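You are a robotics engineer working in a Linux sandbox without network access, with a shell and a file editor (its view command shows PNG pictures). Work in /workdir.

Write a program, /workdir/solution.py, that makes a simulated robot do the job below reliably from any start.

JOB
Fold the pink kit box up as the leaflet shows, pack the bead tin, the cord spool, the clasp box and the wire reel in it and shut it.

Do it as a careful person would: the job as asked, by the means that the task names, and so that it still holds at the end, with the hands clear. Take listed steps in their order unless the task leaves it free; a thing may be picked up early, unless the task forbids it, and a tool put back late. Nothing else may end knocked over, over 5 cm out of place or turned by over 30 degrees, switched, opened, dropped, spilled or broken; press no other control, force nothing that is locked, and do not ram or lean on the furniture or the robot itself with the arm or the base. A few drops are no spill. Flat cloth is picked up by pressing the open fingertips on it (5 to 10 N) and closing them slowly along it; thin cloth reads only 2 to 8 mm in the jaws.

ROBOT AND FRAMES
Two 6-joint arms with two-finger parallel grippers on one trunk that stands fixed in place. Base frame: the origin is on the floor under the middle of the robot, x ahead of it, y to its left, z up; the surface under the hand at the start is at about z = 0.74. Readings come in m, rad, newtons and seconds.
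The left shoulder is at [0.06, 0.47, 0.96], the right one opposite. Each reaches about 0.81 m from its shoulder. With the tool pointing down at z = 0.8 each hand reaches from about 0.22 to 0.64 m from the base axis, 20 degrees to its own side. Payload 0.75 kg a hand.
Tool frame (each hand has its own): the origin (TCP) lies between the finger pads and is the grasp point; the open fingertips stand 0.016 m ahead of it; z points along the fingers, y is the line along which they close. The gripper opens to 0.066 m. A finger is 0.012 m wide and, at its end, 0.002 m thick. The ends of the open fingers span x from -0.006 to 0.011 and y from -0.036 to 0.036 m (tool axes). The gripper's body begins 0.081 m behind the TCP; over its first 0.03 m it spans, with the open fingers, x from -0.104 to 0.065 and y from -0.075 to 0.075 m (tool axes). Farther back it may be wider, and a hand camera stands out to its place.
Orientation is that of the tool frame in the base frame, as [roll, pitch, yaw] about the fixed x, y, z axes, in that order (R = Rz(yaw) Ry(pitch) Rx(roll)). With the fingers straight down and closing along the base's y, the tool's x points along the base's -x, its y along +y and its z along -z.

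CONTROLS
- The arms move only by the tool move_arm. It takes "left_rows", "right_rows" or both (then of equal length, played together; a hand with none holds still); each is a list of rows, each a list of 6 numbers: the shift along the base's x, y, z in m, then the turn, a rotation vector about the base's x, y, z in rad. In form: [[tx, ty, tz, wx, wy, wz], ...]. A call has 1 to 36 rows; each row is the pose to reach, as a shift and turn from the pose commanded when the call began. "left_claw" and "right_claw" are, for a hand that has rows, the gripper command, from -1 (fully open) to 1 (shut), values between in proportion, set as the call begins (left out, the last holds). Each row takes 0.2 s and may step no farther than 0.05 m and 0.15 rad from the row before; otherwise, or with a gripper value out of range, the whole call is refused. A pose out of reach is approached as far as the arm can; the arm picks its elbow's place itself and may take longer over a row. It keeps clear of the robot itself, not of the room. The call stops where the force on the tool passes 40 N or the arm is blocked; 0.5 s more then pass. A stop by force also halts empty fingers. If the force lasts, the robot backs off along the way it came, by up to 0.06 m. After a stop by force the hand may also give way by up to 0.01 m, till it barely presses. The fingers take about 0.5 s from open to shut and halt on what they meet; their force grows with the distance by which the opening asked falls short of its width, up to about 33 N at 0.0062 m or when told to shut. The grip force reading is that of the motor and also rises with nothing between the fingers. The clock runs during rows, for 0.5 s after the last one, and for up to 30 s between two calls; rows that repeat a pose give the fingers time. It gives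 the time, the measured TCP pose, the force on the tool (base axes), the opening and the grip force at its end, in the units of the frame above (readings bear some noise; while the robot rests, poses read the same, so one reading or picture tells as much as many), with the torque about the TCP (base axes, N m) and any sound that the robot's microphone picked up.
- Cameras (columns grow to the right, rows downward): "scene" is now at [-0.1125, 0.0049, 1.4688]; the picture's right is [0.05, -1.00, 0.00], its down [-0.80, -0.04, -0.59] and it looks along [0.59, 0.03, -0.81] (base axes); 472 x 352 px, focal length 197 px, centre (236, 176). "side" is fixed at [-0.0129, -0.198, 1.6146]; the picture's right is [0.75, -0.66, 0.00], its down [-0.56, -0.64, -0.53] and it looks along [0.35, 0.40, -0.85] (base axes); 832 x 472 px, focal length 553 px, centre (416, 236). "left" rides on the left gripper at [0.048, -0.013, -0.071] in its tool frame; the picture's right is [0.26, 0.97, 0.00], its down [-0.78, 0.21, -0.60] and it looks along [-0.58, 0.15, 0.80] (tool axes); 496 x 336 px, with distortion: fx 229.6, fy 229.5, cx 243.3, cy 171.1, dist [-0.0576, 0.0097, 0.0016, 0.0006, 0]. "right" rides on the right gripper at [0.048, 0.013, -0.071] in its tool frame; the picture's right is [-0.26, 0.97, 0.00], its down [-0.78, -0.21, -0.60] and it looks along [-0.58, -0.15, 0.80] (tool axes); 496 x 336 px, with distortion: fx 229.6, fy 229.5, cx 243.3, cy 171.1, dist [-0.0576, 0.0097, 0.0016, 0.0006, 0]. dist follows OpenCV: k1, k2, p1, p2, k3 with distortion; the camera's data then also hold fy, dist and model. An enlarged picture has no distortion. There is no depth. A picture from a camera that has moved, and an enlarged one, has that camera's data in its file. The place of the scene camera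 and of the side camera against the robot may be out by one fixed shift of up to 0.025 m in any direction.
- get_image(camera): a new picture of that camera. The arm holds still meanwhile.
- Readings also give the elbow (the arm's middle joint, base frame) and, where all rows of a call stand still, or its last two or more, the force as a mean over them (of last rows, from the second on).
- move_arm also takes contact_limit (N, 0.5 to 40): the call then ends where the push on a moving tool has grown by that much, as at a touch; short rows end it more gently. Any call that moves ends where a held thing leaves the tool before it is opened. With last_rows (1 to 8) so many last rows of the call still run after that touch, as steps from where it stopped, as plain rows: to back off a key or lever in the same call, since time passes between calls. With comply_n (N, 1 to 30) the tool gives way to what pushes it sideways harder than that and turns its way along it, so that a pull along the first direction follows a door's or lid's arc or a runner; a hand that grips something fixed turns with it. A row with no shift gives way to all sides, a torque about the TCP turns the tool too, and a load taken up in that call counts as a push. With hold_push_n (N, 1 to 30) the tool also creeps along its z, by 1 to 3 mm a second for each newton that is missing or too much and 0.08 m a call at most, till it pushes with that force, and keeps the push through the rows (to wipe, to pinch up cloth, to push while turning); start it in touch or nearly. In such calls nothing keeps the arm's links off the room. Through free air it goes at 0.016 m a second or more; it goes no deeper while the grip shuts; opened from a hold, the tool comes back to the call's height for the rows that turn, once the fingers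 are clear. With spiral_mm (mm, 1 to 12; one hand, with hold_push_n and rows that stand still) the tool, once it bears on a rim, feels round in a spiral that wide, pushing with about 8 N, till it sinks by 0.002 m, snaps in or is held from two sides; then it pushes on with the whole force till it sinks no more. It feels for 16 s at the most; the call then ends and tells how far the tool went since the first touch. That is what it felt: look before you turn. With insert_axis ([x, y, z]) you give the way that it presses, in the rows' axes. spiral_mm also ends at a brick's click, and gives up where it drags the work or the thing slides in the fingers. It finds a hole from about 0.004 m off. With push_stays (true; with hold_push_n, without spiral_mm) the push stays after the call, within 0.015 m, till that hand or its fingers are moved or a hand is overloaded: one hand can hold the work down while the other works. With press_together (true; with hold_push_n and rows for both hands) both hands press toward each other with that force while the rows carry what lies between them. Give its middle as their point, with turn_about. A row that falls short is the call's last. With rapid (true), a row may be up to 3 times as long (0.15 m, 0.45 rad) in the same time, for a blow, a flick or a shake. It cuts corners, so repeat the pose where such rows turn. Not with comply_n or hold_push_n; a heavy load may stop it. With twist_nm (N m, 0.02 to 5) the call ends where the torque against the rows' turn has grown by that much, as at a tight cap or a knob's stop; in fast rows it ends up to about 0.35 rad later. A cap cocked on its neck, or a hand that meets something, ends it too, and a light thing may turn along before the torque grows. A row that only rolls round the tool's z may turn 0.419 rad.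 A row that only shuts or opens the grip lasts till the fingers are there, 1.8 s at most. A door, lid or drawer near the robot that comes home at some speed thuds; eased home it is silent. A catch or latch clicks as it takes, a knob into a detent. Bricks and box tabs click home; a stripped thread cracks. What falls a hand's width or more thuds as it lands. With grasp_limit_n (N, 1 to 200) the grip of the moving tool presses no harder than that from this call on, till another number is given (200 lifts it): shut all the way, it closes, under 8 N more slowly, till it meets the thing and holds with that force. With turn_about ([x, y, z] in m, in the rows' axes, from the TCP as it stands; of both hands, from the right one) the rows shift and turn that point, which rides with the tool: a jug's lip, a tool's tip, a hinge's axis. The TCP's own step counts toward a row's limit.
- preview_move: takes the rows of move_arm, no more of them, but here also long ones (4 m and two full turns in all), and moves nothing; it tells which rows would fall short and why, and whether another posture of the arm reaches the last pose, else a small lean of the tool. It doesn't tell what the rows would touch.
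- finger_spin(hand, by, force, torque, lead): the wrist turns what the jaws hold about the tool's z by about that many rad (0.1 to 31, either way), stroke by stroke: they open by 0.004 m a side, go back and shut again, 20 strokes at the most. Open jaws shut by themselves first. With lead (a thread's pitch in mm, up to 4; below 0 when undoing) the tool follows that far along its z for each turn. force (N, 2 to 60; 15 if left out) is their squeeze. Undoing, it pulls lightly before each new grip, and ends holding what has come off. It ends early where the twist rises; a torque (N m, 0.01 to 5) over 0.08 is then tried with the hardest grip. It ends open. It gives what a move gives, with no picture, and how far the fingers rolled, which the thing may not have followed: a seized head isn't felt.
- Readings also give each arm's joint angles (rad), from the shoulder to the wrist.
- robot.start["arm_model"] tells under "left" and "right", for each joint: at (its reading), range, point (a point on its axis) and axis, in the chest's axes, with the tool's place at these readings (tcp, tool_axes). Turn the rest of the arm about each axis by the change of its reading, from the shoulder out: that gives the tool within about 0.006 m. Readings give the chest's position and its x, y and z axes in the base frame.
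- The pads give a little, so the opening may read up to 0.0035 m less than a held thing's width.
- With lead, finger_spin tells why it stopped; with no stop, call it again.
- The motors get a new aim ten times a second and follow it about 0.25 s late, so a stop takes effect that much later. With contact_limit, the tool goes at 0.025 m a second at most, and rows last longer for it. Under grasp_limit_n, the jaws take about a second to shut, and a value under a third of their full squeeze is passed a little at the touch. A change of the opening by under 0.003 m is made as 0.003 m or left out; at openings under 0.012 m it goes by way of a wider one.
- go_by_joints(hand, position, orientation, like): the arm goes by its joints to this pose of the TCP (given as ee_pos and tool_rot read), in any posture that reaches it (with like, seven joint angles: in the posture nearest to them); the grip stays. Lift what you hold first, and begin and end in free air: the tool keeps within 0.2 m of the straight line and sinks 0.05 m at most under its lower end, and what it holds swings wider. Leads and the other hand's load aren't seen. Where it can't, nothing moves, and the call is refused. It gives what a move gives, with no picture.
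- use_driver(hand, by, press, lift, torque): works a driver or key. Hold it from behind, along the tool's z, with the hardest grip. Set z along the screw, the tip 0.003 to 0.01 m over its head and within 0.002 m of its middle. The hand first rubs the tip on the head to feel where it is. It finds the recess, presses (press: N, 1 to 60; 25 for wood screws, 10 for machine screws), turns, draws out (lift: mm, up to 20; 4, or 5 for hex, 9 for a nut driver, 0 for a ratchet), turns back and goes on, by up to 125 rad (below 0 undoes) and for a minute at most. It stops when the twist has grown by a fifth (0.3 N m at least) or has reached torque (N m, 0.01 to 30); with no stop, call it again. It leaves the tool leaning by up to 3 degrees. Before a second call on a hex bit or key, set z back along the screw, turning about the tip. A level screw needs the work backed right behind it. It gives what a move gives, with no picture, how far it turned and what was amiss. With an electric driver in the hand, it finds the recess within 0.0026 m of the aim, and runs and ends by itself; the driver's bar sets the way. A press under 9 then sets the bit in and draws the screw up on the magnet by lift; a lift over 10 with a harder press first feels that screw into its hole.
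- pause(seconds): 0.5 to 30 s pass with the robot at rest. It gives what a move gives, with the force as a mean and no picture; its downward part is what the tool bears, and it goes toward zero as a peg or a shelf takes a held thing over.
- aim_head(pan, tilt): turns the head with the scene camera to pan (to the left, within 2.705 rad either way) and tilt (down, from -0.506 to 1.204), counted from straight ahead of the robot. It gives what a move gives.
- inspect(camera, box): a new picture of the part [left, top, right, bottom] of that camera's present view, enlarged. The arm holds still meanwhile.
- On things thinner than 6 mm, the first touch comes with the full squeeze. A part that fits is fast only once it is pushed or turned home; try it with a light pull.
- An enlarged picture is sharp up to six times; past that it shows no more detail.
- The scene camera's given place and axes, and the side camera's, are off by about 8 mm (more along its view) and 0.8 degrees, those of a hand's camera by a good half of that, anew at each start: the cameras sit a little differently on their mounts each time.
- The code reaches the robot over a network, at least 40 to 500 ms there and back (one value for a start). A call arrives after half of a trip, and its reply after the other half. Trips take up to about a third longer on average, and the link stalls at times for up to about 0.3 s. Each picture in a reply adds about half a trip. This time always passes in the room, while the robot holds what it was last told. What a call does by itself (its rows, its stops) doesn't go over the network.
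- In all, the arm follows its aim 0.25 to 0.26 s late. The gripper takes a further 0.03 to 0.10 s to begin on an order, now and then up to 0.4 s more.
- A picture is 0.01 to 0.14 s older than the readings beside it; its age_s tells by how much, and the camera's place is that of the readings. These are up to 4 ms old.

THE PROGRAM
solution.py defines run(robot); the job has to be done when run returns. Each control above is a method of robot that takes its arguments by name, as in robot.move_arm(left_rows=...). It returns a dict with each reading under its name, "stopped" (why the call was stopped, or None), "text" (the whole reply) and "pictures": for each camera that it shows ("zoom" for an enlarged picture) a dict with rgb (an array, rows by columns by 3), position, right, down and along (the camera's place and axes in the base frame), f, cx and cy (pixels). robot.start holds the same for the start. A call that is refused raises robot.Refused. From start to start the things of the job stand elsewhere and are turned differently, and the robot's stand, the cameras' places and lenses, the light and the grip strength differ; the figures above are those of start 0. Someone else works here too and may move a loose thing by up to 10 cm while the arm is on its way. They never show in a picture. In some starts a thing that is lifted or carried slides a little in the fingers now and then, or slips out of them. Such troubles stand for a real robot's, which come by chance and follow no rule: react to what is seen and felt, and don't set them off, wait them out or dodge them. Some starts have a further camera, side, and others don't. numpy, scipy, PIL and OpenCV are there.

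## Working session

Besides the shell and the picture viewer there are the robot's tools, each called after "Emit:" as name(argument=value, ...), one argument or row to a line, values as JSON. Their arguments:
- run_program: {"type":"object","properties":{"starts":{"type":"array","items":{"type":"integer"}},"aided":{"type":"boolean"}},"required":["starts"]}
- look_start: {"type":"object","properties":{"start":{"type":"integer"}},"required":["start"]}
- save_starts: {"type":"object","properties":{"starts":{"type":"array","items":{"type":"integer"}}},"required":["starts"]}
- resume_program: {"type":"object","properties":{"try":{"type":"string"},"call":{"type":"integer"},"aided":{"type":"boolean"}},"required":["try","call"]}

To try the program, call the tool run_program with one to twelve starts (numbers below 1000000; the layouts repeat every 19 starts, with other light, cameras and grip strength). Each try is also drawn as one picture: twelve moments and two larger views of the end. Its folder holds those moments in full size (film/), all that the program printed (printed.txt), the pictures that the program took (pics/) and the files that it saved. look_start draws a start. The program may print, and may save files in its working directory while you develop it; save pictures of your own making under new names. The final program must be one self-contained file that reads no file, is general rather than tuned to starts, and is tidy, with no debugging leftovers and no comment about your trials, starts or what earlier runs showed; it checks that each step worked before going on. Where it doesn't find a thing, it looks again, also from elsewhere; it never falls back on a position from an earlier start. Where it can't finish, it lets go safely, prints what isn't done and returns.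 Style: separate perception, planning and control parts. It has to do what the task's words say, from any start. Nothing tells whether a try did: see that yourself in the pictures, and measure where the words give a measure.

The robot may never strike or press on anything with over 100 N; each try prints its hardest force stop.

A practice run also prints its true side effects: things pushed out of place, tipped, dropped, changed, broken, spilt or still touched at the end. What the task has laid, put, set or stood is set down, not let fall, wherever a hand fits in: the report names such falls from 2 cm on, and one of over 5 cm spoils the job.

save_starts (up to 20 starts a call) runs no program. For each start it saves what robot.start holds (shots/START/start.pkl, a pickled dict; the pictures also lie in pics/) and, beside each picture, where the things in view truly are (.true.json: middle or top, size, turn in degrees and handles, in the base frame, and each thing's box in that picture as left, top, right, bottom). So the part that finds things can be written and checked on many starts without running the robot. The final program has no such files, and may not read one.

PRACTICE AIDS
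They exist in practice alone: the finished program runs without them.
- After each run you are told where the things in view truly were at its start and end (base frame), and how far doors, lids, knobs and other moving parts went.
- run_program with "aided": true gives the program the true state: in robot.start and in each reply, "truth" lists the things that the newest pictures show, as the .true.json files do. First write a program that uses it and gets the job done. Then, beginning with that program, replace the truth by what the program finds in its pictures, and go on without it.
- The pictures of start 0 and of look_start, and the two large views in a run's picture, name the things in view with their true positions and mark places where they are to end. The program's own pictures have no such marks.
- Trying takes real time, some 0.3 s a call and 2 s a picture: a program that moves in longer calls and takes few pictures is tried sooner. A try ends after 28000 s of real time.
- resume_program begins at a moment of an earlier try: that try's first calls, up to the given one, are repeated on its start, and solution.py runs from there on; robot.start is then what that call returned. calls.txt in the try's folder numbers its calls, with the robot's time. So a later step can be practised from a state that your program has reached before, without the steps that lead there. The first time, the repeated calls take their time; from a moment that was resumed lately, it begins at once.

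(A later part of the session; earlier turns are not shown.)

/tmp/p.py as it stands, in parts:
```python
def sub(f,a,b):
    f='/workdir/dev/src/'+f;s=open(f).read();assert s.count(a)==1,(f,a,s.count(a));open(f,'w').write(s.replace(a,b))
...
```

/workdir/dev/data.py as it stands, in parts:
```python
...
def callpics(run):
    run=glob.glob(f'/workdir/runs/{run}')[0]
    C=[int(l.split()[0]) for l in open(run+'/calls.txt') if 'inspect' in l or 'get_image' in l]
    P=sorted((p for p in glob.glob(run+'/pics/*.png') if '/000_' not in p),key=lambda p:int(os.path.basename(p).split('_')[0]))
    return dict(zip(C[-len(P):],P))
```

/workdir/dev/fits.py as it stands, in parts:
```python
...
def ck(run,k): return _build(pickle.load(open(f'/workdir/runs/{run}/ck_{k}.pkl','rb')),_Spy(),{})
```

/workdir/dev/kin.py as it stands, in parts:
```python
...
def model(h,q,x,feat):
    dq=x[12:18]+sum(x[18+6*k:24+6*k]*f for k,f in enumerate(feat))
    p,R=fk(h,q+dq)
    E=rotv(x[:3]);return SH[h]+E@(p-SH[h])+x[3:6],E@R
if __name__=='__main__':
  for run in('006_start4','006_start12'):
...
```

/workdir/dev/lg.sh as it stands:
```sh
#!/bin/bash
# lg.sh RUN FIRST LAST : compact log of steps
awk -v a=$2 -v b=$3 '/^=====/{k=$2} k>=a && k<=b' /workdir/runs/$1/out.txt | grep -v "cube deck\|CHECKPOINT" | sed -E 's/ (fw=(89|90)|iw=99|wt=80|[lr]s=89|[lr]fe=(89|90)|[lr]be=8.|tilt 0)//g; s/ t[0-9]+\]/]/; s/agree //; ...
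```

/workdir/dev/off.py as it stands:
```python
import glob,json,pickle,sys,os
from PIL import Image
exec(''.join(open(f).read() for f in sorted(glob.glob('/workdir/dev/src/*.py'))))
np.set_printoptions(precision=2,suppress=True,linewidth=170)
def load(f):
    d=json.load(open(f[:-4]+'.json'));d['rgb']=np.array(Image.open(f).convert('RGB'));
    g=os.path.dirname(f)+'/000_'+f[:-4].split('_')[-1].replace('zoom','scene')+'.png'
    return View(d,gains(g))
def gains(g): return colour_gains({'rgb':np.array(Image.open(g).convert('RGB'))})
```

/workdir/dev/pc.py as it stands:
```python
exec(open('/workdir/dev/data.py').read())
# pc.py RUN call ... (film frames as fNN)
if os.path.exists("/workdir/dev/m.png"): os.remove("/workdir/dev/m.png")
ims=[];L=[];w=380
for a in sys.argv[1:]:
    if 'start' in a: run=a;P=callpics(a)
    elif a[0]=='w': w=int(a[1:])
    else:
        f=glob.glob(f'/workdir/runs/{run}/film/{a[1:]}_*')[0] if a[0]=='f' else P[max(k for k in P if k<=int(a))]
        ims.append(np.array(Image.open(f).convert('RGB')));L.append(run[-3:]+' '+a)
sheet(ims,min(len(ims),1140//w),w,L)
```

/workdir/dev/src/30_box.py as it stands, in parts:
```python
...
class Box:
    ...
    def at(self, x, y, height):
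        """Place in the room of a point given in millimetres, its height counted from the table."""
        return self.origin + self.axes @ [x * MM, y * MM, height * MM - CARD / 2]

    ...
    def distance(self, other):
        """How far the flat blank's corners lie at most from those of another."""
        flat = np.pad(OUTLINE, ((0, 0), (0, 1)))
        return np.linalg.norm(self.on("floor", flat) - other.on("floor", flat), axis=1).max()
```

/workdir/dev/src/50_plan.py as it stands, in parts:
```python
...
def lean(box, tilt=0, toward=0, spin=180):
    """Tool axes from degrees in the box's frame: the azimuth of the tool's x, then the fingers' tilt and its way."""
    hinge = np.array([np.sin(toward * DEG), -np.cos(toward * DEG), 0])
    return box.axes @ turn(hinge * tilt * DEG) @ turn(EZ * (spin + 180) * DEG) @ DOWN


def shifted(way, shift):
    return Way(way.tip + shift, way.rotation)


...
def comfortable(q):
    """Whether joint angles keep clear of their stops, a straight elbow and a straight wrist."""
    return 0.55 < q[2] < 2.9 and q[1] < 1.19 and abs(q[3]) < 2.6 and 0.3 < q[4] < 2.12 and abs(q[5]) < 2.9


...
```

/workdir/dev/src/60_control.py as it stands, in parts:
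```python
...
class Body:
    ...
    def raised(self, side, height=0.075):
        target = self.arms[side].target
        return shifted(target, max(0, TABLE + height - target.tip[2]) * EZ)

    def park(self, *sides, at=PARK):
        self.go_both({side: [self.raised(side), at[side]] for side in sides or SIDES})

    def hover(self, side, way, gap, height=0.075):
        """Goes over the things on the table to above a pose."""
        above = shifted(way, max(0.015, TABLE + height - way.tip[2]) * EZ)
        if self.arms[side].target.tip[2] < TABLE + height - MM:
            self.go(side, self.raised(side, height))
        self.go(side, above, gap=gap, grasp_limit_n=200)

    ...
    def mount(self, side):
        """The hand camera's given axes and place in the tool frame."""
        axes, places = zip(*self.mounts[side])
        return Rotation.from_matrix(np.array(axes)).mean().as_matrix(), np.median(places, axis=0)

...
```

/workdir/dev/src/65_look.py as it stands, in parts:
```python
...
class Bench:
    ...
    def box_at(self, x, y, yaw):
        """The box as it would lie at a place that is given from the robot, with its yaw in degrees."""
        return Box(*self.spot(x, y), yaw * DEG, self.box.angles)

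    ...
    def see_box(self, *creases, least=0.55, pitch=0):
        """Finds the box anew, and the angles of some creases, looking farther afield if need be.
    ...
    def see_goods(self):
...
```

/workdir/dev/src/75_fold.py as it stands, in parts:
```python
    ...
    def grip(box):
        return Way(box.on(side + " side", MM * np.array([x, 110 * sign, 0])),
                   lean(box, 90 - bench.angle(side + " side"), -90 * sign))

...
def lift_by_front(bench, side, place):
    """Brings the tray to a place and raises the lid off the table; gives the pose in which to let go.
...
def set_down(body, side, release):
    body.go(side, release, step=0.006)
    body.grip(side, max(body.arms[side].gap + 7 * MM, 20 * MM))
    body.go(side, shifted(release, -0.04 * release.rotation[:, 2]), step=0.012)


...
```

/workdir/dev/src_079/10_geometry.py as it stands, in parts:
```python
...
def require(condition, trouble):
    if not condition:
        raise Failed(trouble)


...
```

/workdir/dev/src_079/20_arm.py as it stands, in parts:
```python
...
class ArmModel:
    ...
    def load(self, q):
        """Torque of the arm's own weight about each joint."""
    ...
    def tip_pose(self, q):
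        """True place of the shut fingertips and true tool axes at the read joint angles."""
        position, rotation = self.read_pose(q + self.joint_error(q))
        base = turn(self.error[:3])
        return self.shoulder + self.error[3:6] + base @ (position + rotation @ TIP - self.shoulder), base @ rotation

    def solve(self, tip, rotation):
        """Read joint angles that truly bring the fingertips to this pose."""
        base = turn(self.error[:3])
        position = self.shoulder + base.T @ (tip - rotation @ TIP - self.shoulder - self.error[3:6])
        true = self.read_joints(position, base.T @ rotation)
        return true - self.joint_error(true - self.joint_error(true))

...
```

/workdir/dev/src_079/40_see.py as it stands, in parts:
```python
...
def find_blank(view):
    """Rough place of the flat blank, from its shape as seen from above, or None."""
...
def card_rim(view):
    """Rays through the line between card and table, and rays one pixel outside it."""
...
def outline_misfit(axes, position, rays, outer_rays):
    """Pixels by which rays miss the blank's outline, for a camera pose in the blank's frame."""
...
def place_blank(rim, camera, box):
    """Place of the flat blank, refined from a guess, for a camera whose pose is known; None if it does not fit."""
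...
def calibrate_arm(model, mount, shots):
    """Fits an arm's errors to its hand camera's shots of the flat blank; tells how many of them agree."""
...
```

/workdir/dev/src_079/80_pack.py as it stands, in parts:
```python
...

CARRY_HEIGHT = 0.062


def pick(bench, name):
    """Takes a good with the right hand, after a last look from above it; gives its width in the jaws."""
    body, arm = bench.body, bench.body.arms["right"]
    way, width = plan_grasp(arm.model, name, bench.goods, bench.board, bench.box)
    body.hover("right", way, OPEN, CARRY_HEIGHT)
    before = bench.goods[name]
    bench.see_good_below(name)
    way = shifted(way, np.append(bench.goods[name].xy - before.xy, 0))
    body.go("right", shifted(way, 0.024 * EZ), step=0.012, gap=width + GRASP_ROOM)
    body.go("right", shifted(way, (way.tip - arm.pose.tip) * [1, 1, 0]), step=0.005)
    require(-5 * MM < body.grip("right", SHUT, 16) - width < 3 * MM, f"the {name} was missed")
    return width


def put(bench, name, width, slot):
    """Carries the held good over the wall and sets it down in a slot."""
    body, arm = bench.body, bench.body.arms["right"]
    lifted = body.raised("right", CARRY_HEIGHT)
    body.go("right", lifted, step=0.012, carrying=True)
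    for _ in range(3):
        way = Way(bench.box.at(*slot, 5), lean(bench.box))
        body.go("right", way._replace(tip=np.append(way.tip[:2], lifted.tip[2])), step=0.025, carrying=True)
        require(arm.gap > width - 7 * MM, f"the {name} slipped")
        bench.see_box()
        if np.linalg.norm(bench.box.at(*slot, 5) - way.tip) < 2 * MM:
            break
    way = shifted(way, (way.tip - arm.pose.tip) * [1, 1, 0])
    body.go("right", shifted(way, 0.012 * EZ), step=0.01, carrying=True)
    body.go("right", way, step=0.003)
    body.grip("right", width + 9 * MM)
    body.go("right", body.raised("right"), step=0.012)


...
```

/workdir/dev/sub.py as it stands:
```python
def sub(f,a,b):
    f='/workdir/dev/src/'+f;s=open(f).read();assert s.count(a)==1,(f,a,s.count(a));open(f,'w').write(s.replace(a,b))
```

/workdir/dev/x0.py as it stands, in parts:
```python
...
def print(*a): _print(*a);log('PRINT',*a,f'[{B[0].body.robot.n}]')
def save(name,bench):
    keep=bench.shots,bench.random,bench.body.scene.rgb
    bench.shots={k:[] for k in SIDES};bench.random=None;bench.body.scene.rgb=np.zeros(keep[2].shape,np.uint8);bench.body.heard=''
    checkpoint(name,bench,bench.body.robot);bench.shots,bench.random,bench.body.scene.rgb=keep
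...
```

```bash
cd /workdir && cp -r dev/src dev/src_086 && cat dev/sub.py - > /tmp/p.py <<'E'
sub('80_pack.py','''CARRY_HEIGHT = 0.062
''','''# At this height a good clears the walls even if it has slid down to the very fingertips.
CARRY_HEIGHT = 0.08
''')
sub('80_pack.py','body.hover("right", way, OPEN, CARRY_HEIGHT)','body.hover("right", way, OPEN, 0.062)')
sub('80_pack.py','''        way = Way(bench.box.at(*slot, 5), lean(bench.box))
        body.go(''','''        way = Way(bench.box.at(*slot, 5), lean(bench.box))
        require(comfortable(arm.model.solve(*way[:2])), "the box has moved out of reach")
        body.go(''')
sub('80_pack.py','''    body.go("right", shifted(way, 0.012 * EZ), step=0.01, carrying=True)
    body.go("right", way, step=0.003)
    body.grip("right", width + 9 * MM)
    body.go("right", body.raised("right"), step=0.012)
''','''    try:
        body.go("right", shifted(way, 0.018 * EZ), step=0.01, carrying=True)
        body.go("right", way, step=0.003)
        body.grip("right", width + 9 * MM)
    finally:
        body.go("right", body.raised("right", CARRY_HEIGHT), step=0.012)
''')
sub('80_pack.py','''    bench.see_box()
    bench.see_goods()
''','''    bench.see_box()
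    if bench.box.distance(bench.box_at(*PACKING_PLACE)) > 0.07:
        set_down(bench.body, "left", lift_by_front(bench, "left", PACKING_PLACE))
        bench.body.park(at=AWAY)
        bench.see_box()
    bench.see_goods()
''')
E
python3 /tmp/p.py; grep -n "def distance" -A6 dev/src/30_box.py; grep -n "SLOTS\s*=" dev/src/*.py; cat dev/x0.py; for r in runs/086_start*; do dev/lg.sh $(basename $r) 17 17 | grep "^box" | sed -n '1p;$p' | cut -c1-40 | tr '\n' ' '; echo; done
```

```text
89:    def distance(self, other):
90-        """How far the flat blank's corners lie at most from those of another."""
91-        flat = np.pad(OUTLINE, ((0, 0), (0, 1)))
92-        return np.linalg.norm(self.on("floor", flat) - other.on("floor", flat), axis=1).max()
93-
94-
dev/src/30_box.py:10:SLOTS = [(29, 33), (29, -33), (-24, 33), (-24, -33)]  # mm
def true_pose(T):
    K=[k for k in T if k in PANELS and PANELS[k].parent=='floor']
    if len(K)<2: return None
    A,B=np.array([PANELS[k].pivot[:2] for k in K]),np.array([T[k]['pivot'][:2] for k in K])
    a,b=A-A.mean(0),B-B.mean(0);yaw=np.arctan2((a[:,0]*b[:,1]-a[:,1]*b[:,0]).sum(),(a*b).sum())
    return Box(*(B.mean(0)-turn(EZ*yaw)[:2,:2]@A.mean(0)),yaw)
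def mine(bench,p):
    t,m=bench.gauge;return m.at(*t.local(np.array(p,float)))
def _wrap(owner,name,after,failed=None):
    f=getattr(owner,name) if isinstance(owner,type) else globals()[name]
    def g(*a,**k):
        r=f(*a,**k)
        try: after(r,*a)
        except Exception as e: log('   (log error)',name,repr(e))
        return r
    setattr(owner,name,g) if isinstance(owner,type) else globals().__setitem__(name,g)
B=[];TRIES=[]
def short(k): return ''.join(w[0] for w in k.split())
def _blank(r,self):
    R=self.body.robot
    if R.truth:
        self.body.look();t=true_pose(R.truth)
        if t: self.gauge=(t,self.box);DECK[0]=self.box.x-t.x
    log('blank',round(self.box.x/MM,1),round(self.box.y/MM,1),round(self.box.yaw/DEG,1),R.state(),'spot',self.spot(0,0)/MM)
_wrap(Bench,'see_blank',_blank)
def _fit(r,view,guess,creases):
    R=B[0].body.robot;b=r[0];t=true_pose(R.truth);e=''
    if t and hasattr(B[0],'gauge'): g,m=B[0].gauge;e=f"err {(b.origin-mine(B[0],t.origin))[:2]/MM} {(b.yaw-t.yaw+g.yaw-m.yaw)/DEG:.1f}"
    log(f"box {b.x/MM:.0f} {b.y/MM:.0f} {b.yaw/DEG:.1f} agree {r[1]:.2f}",*[f"{short(n)}:{b.angles[n]/DEG:.0f}" for n in creases],e,R.state())
    pickle.dump(dict(n=R.n,axes=view.axes,position=view.position,guess=_plain(Box(guess.x,guess.y,guess.yaw,guess.angles)),creases=creases,truth=R.truth),open(f'fit_{R.n:03d}.pkl','wb'))
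_wrap(None,'fit_box',_fit)
_wrap(None,'ear_angle',lambda r,v,b,ear:log('ear',short(ear),round(r/DEG)))
_wrap(None,'calibrate_arm',lambda n,model,mount,shots:log('cal',model.side,n,len(shots),model.error/ERROR_SPREAD))
def _board(r,*a):
    t=B[0].body.robot.truth.get('goods board',{})
    log('board',r[0].xy/MM,round(r[0].yaw/DEG),f'agree {r[1]:.2f}',t.get('centre'),t.get('yaw'),f'[{B[0].body.robot.n}]')
_wrap(None,'fit_board',_board)
_wrap(Bench,'see_goods',lambda r,s:log('goods',*[(s.box.local(np.append(g.xy,g.foot)).round(),round(g.yaw/DEG)) for n,g in sorted(s.goods.items())],f'[{s.body.robot.n}]'))
_wrap(Bench,'see_good_below',lambda r,s,n:log('below',n,s.box.local(np.append(s.goods[n].xy,0)).round()[:2],round(float(LAST[-1]),2)))
_wrap(Body,'grip',lambda r,s,side,gap,*a:gap or log('grip',side,round(r/MM,1),f'[{s.robot.n}]'))
_wrap(Body,'press',lambda r,s,ways,f:log('press',*[f"{h} z{(s.arms[h].pose.tip[2]-TABLE)/MM:.1f}" for h in ways]))
LAST=[];_wrap(None,'best_match',lambda r,*a:LAST.append(r[1]))
_print=print
def print(*a): _print(*a);log('PRINT',*a,f'[{B[0].body.robot.n}]')
def save(name,bench):
    keep=bench.shots,bench.random,bench.body.scene.rgb
    bench.shots={k:[] for k in SIDES};bench.random=None;bench.body.scene.rgb=np.zeros(keep[2].shape,np.uint8);bench.body.heard=''
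    checkpoint(name,bench,bench.body.robot);bench.shots,bench.random,bench.body.scene.rgb=keep
def work(robot,first=0,last=99):
    if first: bench=restore(robot);bench.random=np.random.default_rng(1)
    else: bench=Bench(Body(robot))
    B.append(bench)
    for k,step in list(enumerate(steps(bench)))[first:last]:
        if k>=7: save(k,bench)
        log('=====',k,step.what,f'[{robot.n} t{robot.t:.0f}]')
        if TRIES: step=step._replace(tries=TRIES[0])
        if not carry_out(bench.body,step): print('NOT DONE',step.what);return
    print('DONE')
box 343 -33 0.9 0.90 err [ 0.9 -0.4] -0. box 715 391 54.9 0.07 err [285.1 598. ]  
box 375 -39 0.9 0.91 err [0.7 0.8] 0.1 [ box 376 -32 0.7 0.91 err [0.5 0.8] -0.1  
box 343 -57 0.6 0.87 err [ 0.1 -0.2] -0. box 343 -57 0.6 0.87 err [0.1 0. ] -0.2  
box 384 -34 0.2 0.91 err [0.6 0.2] 0.3 [ box 383 -32 0.1 0.90 err [0.8 0.3] -0.0  
box 371 -31 0.5 0.90 err [0.1 0. ] 0.2 [ box 371 -30 0.6 0.90 err [-0.3 0.6] 0.3  
box 348 -37 0.8 0.90 err [-0.5 -0.4] 0.2 box 349 -34 0.9 0.90 err [-0.1 -0.2] 0.1 
box 358 -42 -0.3 0.91 err [ 0.8 -0.3] -0 box 358 -42 -0.3 0.91 err [ 1.1 -0.2] -0 
box 336 -51 0.4 0.88 err [-0.5 0.5] -0.2 box 335 -51 0.0 0.88 err [-0.1 0.6] -0.4 
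```

```bash
cd /workdir && dev/lg.sh 086_start304 0 6 | head -60; grep -n "def find_blank" -A42 dev/src/40_see.py; grep -n "def place_blank" -A25 dev/src/40_see.py
```

```text
===== 0 find the box and the goods board [0]
board [412. -61.] -33 0.92 None None [8]
===== 1 measure the left arm [8]
blank 300.2 225.0 -21.0 [23] spot [0. 0.]
cal left 5 5 [-0.1 0.4 0.8 0.8 -0.2 0. -0.4 -0.6 0.7 -0.1 -0.1 1.8 1.2 0. -0.3 -0.7 -0.3 1.9 -0. -0. -0. -0.2 -0.1 -0. -0.1 -0.1 -
===== 2 measure the right arm [23]
PRINT Trouble trying to measure the right arm: the flat box was not found [37]
PRINT Trouble trying to measure the right arm: the flat box was not found [58]
blank 300.2 225.0 -21.0 [79] spot [ 7.8 -2. ]
cal right 5 5 [-0.2 -0.1 0.8 2.4 -0.1 0.2 -0. -0.5 0.8 -1.8 -1.6 0.2 1.1 0.6 -0.1 -0.8 0.5 1.7 -0. -0.5 -0. -0.1 0.2 -0. 0.3 -0.8 
===== 3 push the goods board aside [79]
board [412. -61.] -33 0.92 None None [80]
board [412. -61.] -34 0.90 [0.376, -0.063, 0.745] -35.0 [82]
press right z3.2
board [ 431.4 -388.1] -33 0.83 [0.387, -0.391, 0.745] -35.0 [91]
===== 4 bring the flat box to the middle [91]
blank 300.2 225.0 -21.0 [95] spot [31.9 -3.4]
box 302 226 -21.0 0.80 err [2.1 1.1] 0.0 [98] 
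press left z3.9 right z5.4
box 403 17 -6.8 0.80 err [ 2. -0.3] -0.1 [106] 
box 403 17 -7.0 0.72 err [ 2. -0.3] -0.2 [107] 
box 403 17 -7.0 0.80 err [ 2. -0.3] -0.2 [108] 
box 403 17 -6.9 0.77 err [ 1.8 -0.3] -0.1 [111] 
press left z4.2 right z3.9
box 416 -0 -1.4 0.81 err [ 1.6 -0.2] 0.0 [119] 
blank 414.2 -0.2 -1.3 [123] spot [31.9 -3.4]
===== 5 measure the left arm [123]
blank 414.2 -0.2 -1.3 [144] spot [31.9 -3.4]
cal left 11 13 [ 0.1 0.4 0.8 0.8 -0.2 0.1 -0.4 -0.7 0.6 -0.1 -0.1 1.8 1.2 0.3 0.2 -0.7 -0.3 1.8 -0. -0.5 -0.7 -0.1 -0.1 0. 0.1 0.7
===== 6 measure the right arm [144]
blank 414.2 -0.2 -1.3 [165] spot [31.8 -3.6]
cal right 11 13 [-0.5 -0.3 0.9 2.5 -0.2 0.6 -0. -0.5 0.8 -1.7 -1.6 0.2 1.2 0.3 0.2 -0.8 0.4 1.8 -0. -0.1 -0.5 0. 0.5 -0. 0. 0.3 -0
72:def find_blank(view):
73-    """Rough place of the flat blank, from its shape as seen from above, or None."""
74-    pitch = 5 * MM
75-    evidence, grid = view.from_above(card_evidence(*channels(view.rgb)), (0.4, 0.0), (0.6, 0.8), pitch, FLOOR)
76-    in_reach = (np.abs(grid[..., :2] - [0.37, 0]) < [0.22, 0.45]).all(-1)
77-    reach = 64
78-    best = (0.0, None)
79-    for yaw in np.arange(-180, 180, 3) * DEG:
80-        shape = np.zeros((2 * reach + 1,) * 2, np.uint8)
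81-        corners = OUTLINE @ turn(EZ * yaw)[:2, :2].T / pitch + reach
82-        cv2.fillPoly(shape, [np.round(corners[:, ::-1]).astype(np.int32)], 1)
83-        rim = cv2.dilate(shape, np.ones((7, 7), np.uint8)) - shape
84-        score = in_reach * cv2.filter2D(evidence, -1, np.float32(shape / shape.sum() - rim / rim.sum()))
85-        peak = np.unravel_index(score.argmax(), score.shape)
86-        if score[peak] > best[0]:
87-            best = (score[peak], Box(*grid[peak][:2], yaw))
88-    return best[1] if best[0] > 0.9 else None
89-
90-
91-def card_rim(view):
92-    """Rays through the line between card and table, and rays one pixel outside it."""
93-    r, g, b = channels(view.rgb)
94-    card = cv2.morphologyEx(np.uint8(card_evidence(r, g, b) > 0.3), cv2.MORPH_OPEN, np.ones((3, 3)))
95-    rim = card - cv2.erode(card, cv2.getStructuringElement(cv2.MORPH_CROSS, (3, 3)))
96-    rows, columns = np.array(np.nonzero(rim[6:-6, 6:-6])) + 6
97-    soft = cv2.GaussianBlur(card.astype(np.float32), (0, 0), 1.8)
98-    normals = -np.column_stack([cv2.Sobel(soft, -1, 1, 0)[rows, columns], cv2.Sobel(soft, -1, 0, 1)[rows, columns]])
99-    normals /= np.linalg.norm(normals, axis=1, keepdims=True) + 1e-9
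100-    steps = np.arange(-3, 6.01, 0.25)
101-    across = np.array([rows[:, None] + normals[:, 1:] * steps, columns[:, None] + normals[:, :1] * steps])
102-    red = map_coordinates(r, across, order=3, mode="nearest")
103-    beyond = [map_coordinates(c, across[..., -1], order=1, mode="nearest") for c in (r, g, b)]
104-    keep = (card_evidence(*beyond) < -0.5) & (red[:, 0] - red[:, -1] > 30)
105-    fall = np.maximum(red[:, :24] - red[:, 2:26], 0) ** 4 + 1e-9
106-    pixels = np.column_stack([columns, rows]) + 0.5 + normals * (fall @ steps[1:25] / fall.sum(1))[:, None]
107-    return view.rays(pixels[keep]), view.rays((pixels + normals)[keep])
108-
109-
110-def outline_samples():
111-    points, normals = [], []
112-    for a, b in zip(OUTLINE, np.roll(OUTLINE, -1, 0)):
113-        count = max(1, int(np.linalg.norm(b - a) / (0.5 * MM)))
114-        points.append(a + np.outer((np.arange(count) + 0.5) / count, b - a))
165:def place_blank(rim, camera, box):
166-    """Place of the flat blank, refined from a guess, for a camera whose pose is known; None if it does not fit."""
167-    def misfit(x):
168-        guess = Box(*x[:3])
169-        return np.r_[outline_misfit(guess.axes.T @ camera.axes, (camera.position - guess.origin) @ guess.axes, *rim)
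170-                     - x[3], np.full(9, x[3])]
171-    if len(rim[0]) < 150:
172-        return None
173-    x = np.array([box.x, box.y, box.yaw, 0])
174-    for scale in (20, 6, 2, 0.6):
175-        x = least_squares(misfit, x, loss="cauchy", f_scale=scale, x_scale=[0.01, 0.01, 0.05, 1], max_nfev=25).x
176-    return Box(*x[:3]) if outline_fits(misfit(x)) else None
177-
178-
179-Shot = namedtuple("Shot", "view rim box")
180-
181-
182-def calibrate_arm(model, mount, shots):
183-    """Fits an arm's errors to its hand camera's shots of the flat blank; tells how many of them agree."""
184-    joints = []
185-    for shot in shots:
186-        tool = shot.view.axes @ mount[0].T
187-        joints.append(model.read_joints(shot.view.position - tool @ mount[1], tool))
188-    for scales in ((20, 6, 2, 0.6), (5, 2, 0.6), (2, 0.6)):
189-        seen = [(q, sight_blank(shot.rim, *model.camera_pose(q, mount), shot.box, scales), shot.box)
190-                for q, shot in zip(joints, shots)]
```

```bash
cd /workdir && sed -n '33,38p;55,59p;76,80p' runs/086_start304/calls.txt | tr '\n' ';'; python3 dev/pc.py 086_start304 35 36 37 77 78 79 w400
```

```text
33 62.3 s get_image;34 70.1 s move_arm;35 70.2 s get_image;36 70.8 s inspect;37 71.0 s inspect;38 72.4 s move_arm;55 110.6 s move_arm;56 110.7 s get_image;57 111.3 s inspect;58 111.4 s inspect;59 112.6 s move_arm;76 144.7 s get_image;77 145.2 s inspect;78 145.4 s inspect;79 145.7 s get_image;80 149.3 s inspect;
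```

View /workdir/dev/m.png

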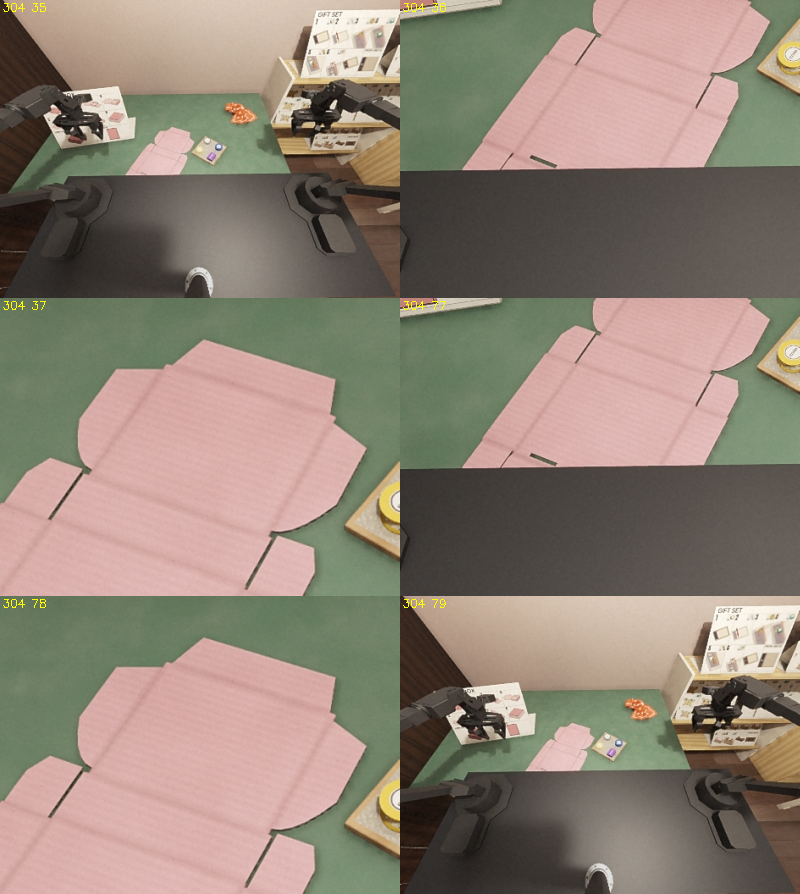

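```bash
cd /workdir && sed -n '1,71p;116,164p' dev/src/40_see.py; cat dev/fits.py | head -50
```

```text
# ======================================================================== perception: cameras and the flat blank

TABLE_COLOUR = np.array([118, 138, 110])


class View:
    """A picture, in balanced colours, with its camera's lens and pose."""

    def __init__(self, picture, gains):
        self.rgb = np.asarray(picture["rgb"], np.float32) * gains
        self.focal = np.array([picture["f"], picture.get("fy", picture["f"])], float)
        self.centre = np.array([picture["cx"], picture["cy"]], float)
        self.distortion = np.array(picture["dist"], float) if picture.get("dist") is not None else None
        u, _, v = np.linalg.svd(np.column_stack([picture["right"], picture["down"], picture["along"]]))
        self.axes, self.position = u @ v, np.array(picture["position"], float)

    def rays(self, pixels):
        """Directions in the camera's own axes."""
        flat = (np.asarray(pixels, float).reshape(-1, 2) - self.centre) / self.focal
        if self.distortion is not None and len(flat):
            flat = cv2.undistortPoints(flat[:, None], np.eye(3), self.distortion)[:, 0]
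        return np.column_stack([flat, np.ones(len(flat))])

    def project(self, points):
        seen = (np.asarray(points) - self.position) @ self.axes
        flat = seen[..., :2] / np.maximum(seen[..., 2:], 1e-3)
        if self.distortion is not None:
            k1, k2, p1, p2 = self.distortion[:4]
            r2 = np.minimum((flat ** 2).sum(-1, keepdims=True), 4)
            flat = flat * (1 + k1 * r2 + k2 * r2 ** 2 + 2 * (flat @ [p2, p1])[..., None]) + r2 * [p2, p1]
        return flat * self.focal + self.centre

    def pixel_size(self, point):
        return np.linalg.norm(point - self.position) / self.focal[0]

    def from_above(self, image, centre, halves, pitch, height):
        """An image of this view laid on a level plane, rows along x and columns along y, with the grid's points."""
        x, y = np.meshgrid(*(np.arange(middle - half, middle + half, pitch) for middle, half in zip(centre, halves)),
                           indexing="ij")
        grid = np.dstack([x, y, np.full_like(x, height)])
        pixels = (self.project(grid) - 0.5).astype(np.float32)
        return cv2.remap(np.float32(image), pixels[..., 0], pixels[..., 1], cv2.INTER_LINEAR), grid


def channels(rgb, blur=0.8):
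    return cv2.GaussianBlur(rgb.astype(np.float32), (0, 0), blur).transpose(2, 0, 1)


def greenness(r, g, b):
    """About 0.17 on the table, 0 on grey things and below that on card, whatever the light's colour."""
    return np.log(g + 8) - np.log((r + 8) * (b + 8)) / 2


def colour_gains(picture):
    """Factors that give the table its usual colour in a camera's pictures."""
    colours = channels(np.asarray(picture["rgb"]), 1.5)
    table = (greenness(*colours) > 0.09) & (colours[1] > 50)
    return np.float32(TABLE_COLOUR / np.median(colours[:, table], axis=1) if table.mean() > 0.01 else 1)


def ramp(values, none, full):
    return np.clip((values - none) / (full - none), 0, 1)


def card_evidence(r, g, b):
    """1 where a colour is light or reddish like card, -1 where it is table, and 0 where it is dark like the robot."""
    redness = (r + 8) / (g + 8)
    table = ramp(greenness(r, g, b), 0.04, 0.1) * ramp(redness, 1.02, 0.96)
    return np.maximum(ramp(redness, 1.1, 1.2) * ramp(r, 50, 80), ramp(r, 130, 155)) * (1 - table) - table


    return cKDTree(np.vstack(points)), np.vstack(normals)


OUTLINE_POINTS, OUTLINE_NORMALS = outline_samples()
Sighting = namedtuple("Sighting", "axes position weight good")


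def outline_misfit(axes, position, rays, outer_rays):
    """Pixels by which rays miss the blank's outline, for a camera pose in the blank's frame."""
    hits = []
    for bundle in (rays @ axes.T, outer_rays @ axes.T):
        hits.append(position[:2] + bundle[:, :2] * (CARD / 2 - position[2]) / np.minimum(bundle[:, 2:], -0.05))
    distance, nearest = OUTLINE_POINTS.query(hits[0])
    normals, pixel = OUTLINE_NORMALS[nearest], hits[1] - hits[0]
    off = ((hits[0] - OUTLINE_POINTS.data[nearest]) * normals).sum(1)
    off = np.where(distance > np.abs(off) + 0.4 * MM, np.sign(off) * distance, off)
    return off / np.maximum(np.abs((pixel * normals).sum(1)), 0.5 * np.linalg.norm(pixel, axis=1) + 1e-9)


def outline_fits(misfit):
    """Whether many rays meet the outline, and most of those that come near it."""
    on, near = ((np.abs(misfit) < pixels).sum() for pixels in (0.8, 15))
    return on > max(120, 0.65 * near, 0.25 * len(misfit))


def sight_blank(rim, axes, position, box, scales=(20, 6, 2, 0.6)):
    """A camera's pose in the flat blank's frame, refined from a guess of it in the room."""
    axes, position = box.axes.T @ axes, (position - box.origin) @ box.axes
    if len(rim[0]) < 150:
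        return Sighting(axes, position, np.zeros((6, 6)), False)
    spread = np.array([0.05] * 3 + [0.02] * 3)
    change = np.zeros(7)
    for scale in scales:
        def misfit(x):
            return np.r_[outline_misfit(turn(x[:3]) @ axes, position + x[3:6], *rim) - x[6],
                         x[:6] / spread * scale, np.full(9, x[6] * scale / 2)]
        fit = least_squares(misfit, change, loss="cauchy", f_scale=scale, x_scale=np.r_[spread, 2], max_nfev=25)
        change = fit.x
    covariance = (np.linalg.inv(fit.jac.T @ fit.jac + np.diag(np.r_[10 * spread, 10] ** -2))[:6, :6]
                  + np.diag([1e-6] * 3 + [4e-8] * 3))
    return Sighting(turn(change[:3]) @ axes, position + change[3:6], np.linalg.inv(np.linalg.cholesky(covariance)),
                    outline_fits(fit.fun[:len(rim[0])]) and abs(change[6]) < 1.5)


def sighting_misfit(sighting, axes, position, box):
    return sighting.weight @ np.r_[turn_vector(box.axes.T @ axes @ sighting.axes.T),
                                   (position - box.origin) @ box.axes - sighting.position]


exec(open('/workdir/dev/data.py').read())
_P={}
def fit_rec(run,n):
    d=pickle.load(open(f'/workdir/runs/{run}/fit_{n:03d}.pkl','rb'))
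    if run not in _P: _P[run]=callpics(run)
    v=load(_P[run][n]);v.axes,v.position=d['axes'],d['position'];g=d['guess']['d']
    return v,Box(g['x'],g['y'],g['yaw'],g['angles']),d['creases'],d['truth']
_s=open('/workdir/dev/devkit.py').read();exec(_s[_s.index('def _build'):_s.index('def checkpoint')])
class _Spy: pass
def ck(run,k): return _build(pickle.load(open(f'/workdir/runs/{run}/ck_{k}.pkl','rb')),_Spy(),{})
```

```bash
cd /workdir && cat dev/data.py | head -40; cat > /tmp/a.py <<'E'
exec(open('/workdir/dev/fits.py').read())
run='086_start304';P=callpics(run);b=ck(run,7);sc=b.body.scene
def V(n):
    v=load(P[n]);v.axes,v.position=sc.axes,sc.position;return v
of=outline_fits
def outline_fits(m):
    print('  on,near,all',[(np.abs(m)<p).sum() for p in(0.8,1.2,15,1e9)],end='');return of(m)
for n in (20,35,56,76,92):
    r=find_blank(V(n));print(n,r and (round(r.x,3),round(r.y,3),round(r.yaw/DEG)),end='')
    rim=[np.vstack(x) for x in zip(*map(card_rim,[V(n+1),V(n+2)]))]
    q=place_blank(rim,sc,r);print(q and (q.x,q.y))
import PIL.Image
ims=[]
r=Box(.3002,.225,-21*DEG)
for n in (36,37):
    v=V(n);rim=card_rim(v);m=outline_misfit(r.axes.T@sc.axes,(sc.position-r.origin)@r.axes,*rim)
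    im=np.clip(v.rgb,0,255).astype(np.uint8).copy()
    for p,e in zip(rim[0][:,:2]*v.focal+v.centre,m): cv2.circle(im,tuple(int(a) for a in p),1,(0,0,255) if abs(e)<.8 else (255,255,0) if e>0 else (255,0,0),-1)
    ims.append(cv2.resize(im,(600,450)))
PIL.Image.fromarray(np.hstack(ims)).save('dev/m.png')
E
python3 /tmp/a.py
```

```text
exec(open('/workdir/dev/off.py').read())
def _b(o):
    if isinstance(o,dict):
        if '__cls__' in o: d=o['d'];return Box(d['x'],d['y'],d['yaw'],d['angles'])
        if '__nt__' in o: return globals()[o['__nt__']](*[_b(v) for v in o['v']])
        return {k:_b(v) for k,v in o.items()}
    if type(o) in(list,tuple): return type(o)(_b(v) for v in o)
    return o
def mkview(d):
    v=object.__new__(View);v.__dict__.update(d);return v
def rec(f):
    d=pickle.load(open(f,'rb'));d['view']=v=mkview(d['view'])
    if v.rgb.dtype==np.uint8: v.rgb=v.rgb.astype(np.float32)*gains(os.path.dirname(f)+'/pics/000_%s.png'%('right' if d['kind']=='below' else 'scene'))
    for k in('gauge','box','prior'):
        if k in d: d[k]=_b(d[k])
    d['f']=f.split('/')[-2][:3]+'s'+f.split('/')[-2].split('start')[1]+'/'+f.split('seen_')[1][:3];return d
def recs(kind,runs='*'): return [rec(f) for f in sorted(glob.glob(f'/workdir/runs/{runs}/seen_*_{kind}.pkl'))]
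def mine(d,p):
    t,m=d['gauge'];return m.at(*t.local(np.array(p,float)))
def sheet(ims,cols,w=380,labels=None,out='/workdir/dev/m.png',h=None):
    h=h or max(int(i.shape[0]*w/i.shape[1]) for i in ims);rows=-(-len(ims)//cols);S=np.zeros((rows*h,cols*w,3),np.uint8)
    for k,i in enumerate(ims):
        if i.ndim==2: i=np.dstack([i]*3)
        s=min(w/i.shape[1],h/i.shape[0]);i=cv2.resize(np.ascontiguousarray(i.astype(np.uint8)),None,fx=s,fy=s,interpolation=cv2.INTER_AREA)[:h,:w]
        if labels: cv2.putText(i,str(labels[k]),(2,11),0,0.38,(255,255,0),1)
        S[k//cols*h:k//cols*h+i.shape[0],k%cols*w:k%cols*w+i.shape[1]]=i
    Image.fromarray(S).save(out)
STARTS=list(range(19))+list(range(100,140))
def truth(s):
    d={}
    for f in glob.glob(f'/workdir/shots/{s}/pics/*.true.json'):
        T=json.load(open(f));T=T if isinstance(T,list) else T.get('things',T)
        d|={t['name']:t for t in T}
    return d
def shot(s,c='scene'): return load(f'/workdir/shots/{s}/pics/000_{c}.png')
def overlay(v,b,k=3):
    im=cv2.resize(np.clip(v.rgb,0,255).astype(np.uint8),None,fx=k,fy=k,interpolation=cv2.INTER_CUBIC)
    for n,s in SLABS.items(): cv2.polylines(im,[cv2.convexHull(np.int32(np.round(v.project(b.on(n,s))*k-.5)))],True,(0,0,255),1)
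    return im
def callpics(run):
20 (np.float64(0.31), np.float64(0.225), -21)  on,near,all [np.int64(1244), np.int64(1251), np.int64(1257), np.int64(1563)](np.float64(0.30019502598466535), np.float64(0.2250199532405565))
35 (np.float64(0.31), np.float64(0.225), -21)  on,near,all [np.int64(368), np.int64(498), np.int64(1279), np.int64(1563)]None
56 (np.float64(0.31), np.float64(0.225), -21)  on,near,all [np.int64(402), np.int64(550), np.int64(1278), np.int64(1560)]None
76 (np.float64(0.31), np.float64(0.225), -21)  on,near,all [np.int64(1249), np.int64(1255), np.int64(1260), np.int64(1565)](np.float64(0.30019101891141436), np.float64(0.22502478531138467))
92 (np.float64(0.31), np.float64(0.225), -21)  on,near,all [np.int64(1246), np.int64(1256), np.int64(1258), np.int64(1366)](np.float64(0.3001930850444906), np.float64(0.2250220664235828))
```

View /workdir/dev/m.png

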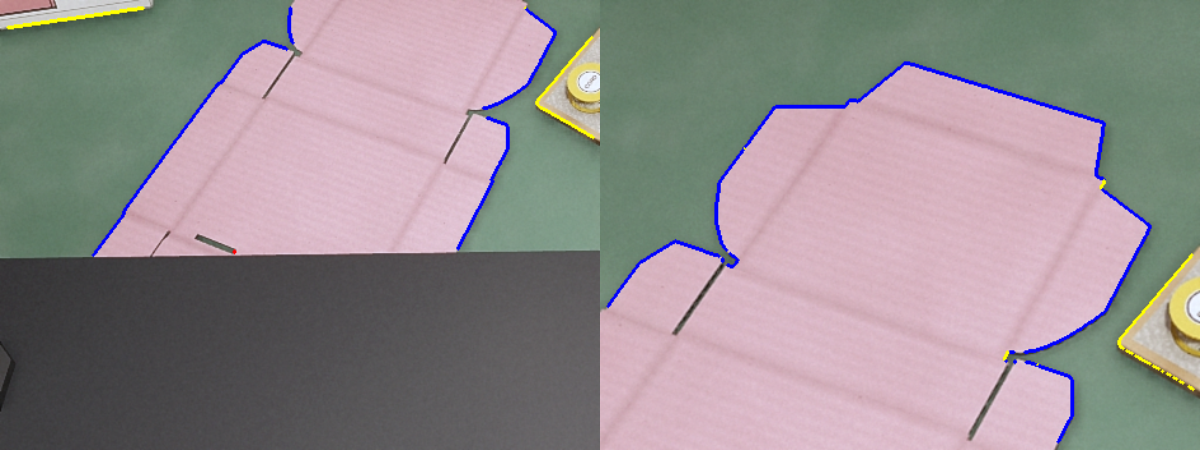

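```bash
cd /workdir && cat > /tmp/a.py <<'E'
exec(open('/workdir/dev/fits.py').read())
run='086_start304';P=callpics(run);b=ck(run,7);sc=camera=b.body.scene
def V(n):
    v=load(P[n]);v.axes,v.position=sc.axes,sc.position;return v
np.set_printoptions(precision=4,suppress=True)
for n in (35,76):
    box=find_blank(V(n))
    rim=[np.vstack(x) for x in zip(*map(card_rim,[V(n+1),V(n+2)]))]
    def misfit(x):
        guess = Box(*x[:3])
        return np.r_[outline_misfit(guess.axes.T @ camera.axes, (camera.position - guess.origin) @ guess.axes, *rim)- x[3], np.full(9, x[3])]
    x = np.array([box.x, box.y, box.yaw, 0])
    for scale in (20, 6, 2, 0.6):
        f = least_squares(misfit, x, loss="cauchy", f_scale=scale, x_scale=[0.01, 0.01, 0.05, 1], max_nfev=25);x=f.x
        print(n,scale,x,f.nfev,f.status,round(f.cost),np.abs(f.jac).max(0))
E
python3 /tmp/a.py
```

```text
35 20 [ 0.2984  0.2256 -0.3804  2.2416] 17 3 152160 [    2777.4196 51302305.2113      595.1119        1.    ]
35 6 [ 0.2984  0.2256 -0.3804  2.2416] 14 3 29202 [2733.9564 2227.4263  567.9148    1.    ]
35 2 [ 0.2984  0.2256 -0.3804  2.2416] 14 3 6095 [2517.6603 1914.4312  454.4776    1.    ]
35 0.6 [ 0.2984  0.2256 -0.3804  2.2416] 15 3 998 [2421.7287 1349.4283  252.8279    1.    ]
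76 20 [ 0.2983  0.2256 -0.3805  2.2796] 25 0 152331 [2773.4307 2312.2216  593.9638    1.    ]
76 6 [ 0.3     0.225  -0.3679  0.5552] 7 2 26311 [2096.5014 2171.506   589.0007    1.    ]
76 2 [ 0.3002  0.225  -0.3667  0.3606] 4 2 4294 [1918.9341 2281.8171  616.6385    1.    ]
76 0.6 [ 0.3002  0.225  -0.3666  0.3353] 4 4 540 [1870.1552 2293.5739  619.5278    1.    ]
```

```bash
cd /workdir && sed -n '179,215p' dev/src/40_see.py; cat dev/off.py; sed -n '40,50p' dev/data.py; grep -n "least_squares" dev/src/*.py; grep -l "too few" runs/0[7-8]*/out.txt | tr '\n' ' '; nproc
```

```text
Shot = namedtuple("Shot", "view rim box")


def calibrate_arm(model, mount, shots):
    """Fits an arm's errors to its hand camera's shots of the flat blank; tells how many of them agree."""
    joints = []
    for shot in shots:
        tool = shot.view.axes @ mount[0].T
        joints.append(model.read_joints(shot.view.position - tool @ mount[1], tool))
    for scales in ((20, 6, 2, 0.6), (5, 2, 0.6), (2, 0.6)):
        seen = [(q, sight_blank(shot.rim, *model.camera_pose(q, mount), shot.box, scales), shot.box)
                for q, shot in zip(joints, shots)]
        seen = [entry for entry in seen if entry[1].good]

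        def misfit(x):
            model.error = x * ERROR_SPREAD
            return np.concatenate([sighting_misfit(sighting, *model.camera_pose(q, mount), box)
                                   for q, sighting, box in seen] + [x])
        fit = least_squares(misfit, model.error / ERROR_SPREAD, loss="soft_l1", f_scale=2, max_nfev=40)
        model.error = fit.x * ERROR_SPREAD
    return int((np.linalg.norm(fit.fun[:6 * len(seen)].reshape(-1, 6), axis=1) < 6).sum())


import glob,json,pickle,sys,os
from PIL import Image
exec(''.join(open(f).read() for f in sorted(glob.glob('/workdir/dev/src/*.py'))))
np.set_printoptions(precision=2,suppress=True,linewidth=170)
def load(f):
    d=json.load(open(f[:-4]+'.json'));d['rgb']=np.array(Image.open(f).convert('RGB'));
    g=os.path.dirname(f)+'/000_'+f[:-4].split('_')[-1].replace('zoom','scene')+'.png'
    return View(d,gains(g))
def gains(g): return colour_gains({'rgb':np.array(Image.open(g).convert('RGB'))})
def callpics(run):
    run=glob.glob(f'/workdir/runs/{run}')[0]
    C=[int(l.split()[0]) for l in open(run+'/calls.txt') if 'inspect' in l or 'get_image' in l]
    P=sorted((p for p in glob.glob(run+'/pics/*.png') if '/000_' not in p),key=lambda p:int(os.path.basename(p).split('_')[0]))
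    return dict(zip(C[-len(P):],P))
dev/src/10_geometry.py:15:from scipy.optimize import least_squares
dev/src/40_see.py:152:        fit = least_squares(misfit, change, loss="cauchy", f_scale=scale, x_scale=np.r_[spread, 2], max_nfev=25)
dev/src/40_see.py:175:        x = least_squares(misfit, x, loss="cauchy", f_scale=scale, x_scale=[0.01, 0.01, 0.05, 1], max_nfev=25).x
dev/src/40_see.py:197:        fit = least_squares(misfit, model.error / ERROR_SPREAD, loss="soft_l1", f_scale=2, max_nfev=40)
runs/071_start18/out.txt runs/075_start11/out.txt runs/075_start15/out.txt runs/079_start10/out.txt runs/079_start128/out.txt runs/086_start303/out.txt runs/086_start305/out.txt 2
```

```bash
cd /workdir && for r in 075_start11 079_start10 086_start303 086_start305; do dev/lg.sh $r 0 6 50 | grep "^cal\|^blank\|few\|=====" | cut -c1-44 | tr '\n' '|'; echo; done
cat > dev/calrep.py <<'E'
exec(open('/workdir/dev/fits.py').read())
import re,time
def shots_of(run):
    P=callpics(run);L=open(f'/workdir/runs/{run}/out.txt').read()
    blanks=[(int(m[4]),Box(float(m[1])*MM,float(m[2])*MM,float(m[3])*DEG)) for m in re.finditer(r'blank (\S+) (\S+) (\S+) \[(\d+)',L)]
    sc=ck(run,7).body.scene
    out={s:[] for s in SIDES};lo=0
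    for n,box in blanks:
        z=[k for k in P if k<=n and 'zoom' in P[k]][-2:]
        def V(k):
            v=load(P[k]);v.axes,v.position=sc.axes,sc.position;return v
        box=place_blank([np.vstack(x) for x in zip(*(card_rim(V(k)) for k in z))],sc,box) or box
        for s in SIDES:
            g=[load(P[k]) for k in P if lo<k<n and P[k].endswith(s+'.png')]
            if g: out[s].append([Shot(v,card_rim(v),box) for v in g])
        lo=n
    return out
def replay(run):
    b=ck(run,7);S=shots_of(run);T=[]
    for s in SIDES:
        m=b.body.arms[s].model;old=m.error.copy();m.error=m.error*0;sh=[];t=time.time()
        for g in S[s]:
            sh+=g;T.append(f'{calibrate_arm(m,b.body.mount(s),sh)}/{len(sh)}')
        q=m.solve(b.box.at(0,0,0),DOWN);a=m.tip_pose(q)[0];m.error=old
        T.append(f'd{np.linalg.norm(a-m.tip_pose(q)[0])/MM:.1f} {time.time()-t:.0f}s |')
    print(run,*T,flush=True)
if __name__=='__main__':
    for r in sys.argv[1:]: replay(r)
E
python3 dev/calrep.py 075_start11 079_start10 086_start303 086_start305
```

```text
===== 0 find the box and the goods board [0]|===== 1 measure the left arm [8]|blank 340.0 240.0 21.0 [23] spot [0. 0.]|cal left 4 5 [ 0.3 0.5 -0.6 1.1 0.6 0.4 -0.7|===== 2 measure the right arm [23]|blank 340.0 240.0 21.0 [38] spot [11. 6.1]|cal right 3 5 [-0.2 -0.3 -0.6 0.4 0.6 0.5 0.|blank 340.0 240.0 21.0 [59] spot [15.3 12.4]|cal right 7 10 [ 0.3 0.3 -0.8 0.3 0.7 0.3 -0|===== 3 push the goods board aside [59]|===== 4 bring the flat box to the middle [70|blank 340.0 240.0 21.0 [74] spot [13.8 13.3]|blank 395.5 9.1 3.3 [125] spot [13.8 13.3]|===== 5 measure the left arm [125]|blank 395.5 9.1 3.3 [146] spot [13.8 13.3]|cal left 11 13 [ 0.5 0.6 -0.7 1.1 0.6 0.5 -0|===== 6 measure the right arm [146]|blank 395.5 9.1 3.3 [168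] spot [14.2 13.5]|cal right 15 18 [ 0. -0.6 -0.6 0.4 0.6 0.4 0|
===== 0 find the box and the goods board [0]|===== 1 measure the left arm [8]|blank 275.0 155.0 -3.0 [25] spot [0. 0.]|cal left 2 5 [ 0.2 -0.1 -0.8 0.1 -0.7 -0. -0|blank 275.0 155.0 -3.0 [46] spot [ 0.6 -7.4]|cal left 8 10 [ 0.4 -0.9 -0.5 -0.2 -1. 0.2 0|===== 2 measure the right arm [46]|blank 275.0 155.0 -3.0 [62] spot [ -1.6 -10.|cal right 5 5 [ 0.2 -0.3 -0.9 -0.7 -1.3 0.2 |===== 3 push the goods board aside [62]|===== 4 bring the flat box to the middle [74|blank 274.7 155.8 -2.7 [78] spot [ -8.5 -22.|blank 366.1 -10.1 -1.4 [93] spot [ -8.5 -22.|===== 5 measure the left arm [93]|blank 366.1 -10.1 -1.4 [115] spot [ -8.5 -22|cal left 14 18 [ 0.7 -0.7 -0.5 -0.1 -1. 0.2 |===== 6 measure the right arm [115]|blank 366.1 -10.1 -1.4 [137] spot [ -8.3 -22|cal right 13 13 [ 0.1 -0.2 -0.9 -0.7 -1.3 0.|
===== 0 find the box and the goods board [0]|===== 1 measure the left arm [8]|blank 340.0 -45.0 33.0 [23] spot [0. 0.]|cal left 3 5 [ 0.4 -0.5 0.5 -1. -1.1 1. -0.3|blank 340.0 -45.0 33.0 [44] spot [-10.3 -11.|cal left 8 10 [ 0.8 -0.4 0.7 -1.2 -1.3 0.5 -|===== 2 measure the right arm [44]|blank 340.0 -45.0 33.0 [59] spot [-12.5 -12.|cal right 5 5 [ 0.1 0.4 0.7 0.7 -1.3 0.1 0. |===== 3 push the goods board aside [59]|===== 4 bring the flat box to the middle [70|blank 340.0 -45.0 33.0 [74] spot [ -5.7 -25.|blank 377.3 -28.1 1.3 [102] spot [ -5.7 -25.|===== 5 measure the left arm [102]|blank 377.3 -28.1 1.3 [123] spot [ -5.7 -25.|cal left 13 18 [ 0.7 -0.6 0.7 -1.3 -1.4 0.8 |===== 6 measure the right arm [123]|blank 377.3 -28.1 1.3 [144] spot [ -6.1 -26.|cal right 11 13 [ 0.2 0.4 0.8 0.8 -1.3 -0.1 |
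===== 0 find the box and the goods board [0]|===== 1 measure the left arm [8]|blank 295.0 45.0 9.0 [23] spot [0. 0.]|cal left 3 5 [-0. 0.1 0.3 0.7 0.1 -0.3 -0. -|blank 295.0 45.0 9.0 [44] spot [7.1 0.6]|cal left 7 10 [ 0.1 0.1 0.2 0.7 0.2 0.3 0.2 |===== 2 measure the right arm [44]|blank 295.0 45.0 9.0 [59] spot [7. 1.7]|cal right 4 5 [-0.1 0.1 0.6 1.5 0.2 0.1 -1. |===== 3 push the goods board aside [59]|===== 4 bring the flat box to the middle [80|blank 295.0 45.0 9.0 [84] spot [22.1 3.4]|blank 399.4 4.9 2.5 [99] spot [22.1 3.4]|===== 5 measure the left arm [99]|blank 399.4 4.9 2.5 [120] spot [22.1 3.4]|cal left 14 18 [-0.1 -0.2 0.2 0.7 0.2 0.6 0.|===== 6 measure the right arm [120]|blank 399.4 4.9 2.5 [142] spot [21.8 3.5]|cal right 12 13 [-0.4 1.4 0.5 1.4 0.2 0.5 -1|
075_start11 4/5 11/13 d0.1 10s | 3/5 7/10 15/18 d0.0 14s |
079_start10 2/5 7/10 14/18 d0.3 18s | 4/5 13/13 d0.0 7s |
086_start303 3/5 8/10 13/18 d0.0 17s | 5/5 11/13 d0.0 7s |
086_start305 3/5 7/10 14/18 d0.0 15s | 4/5 12/13 d0.0 8s |
```

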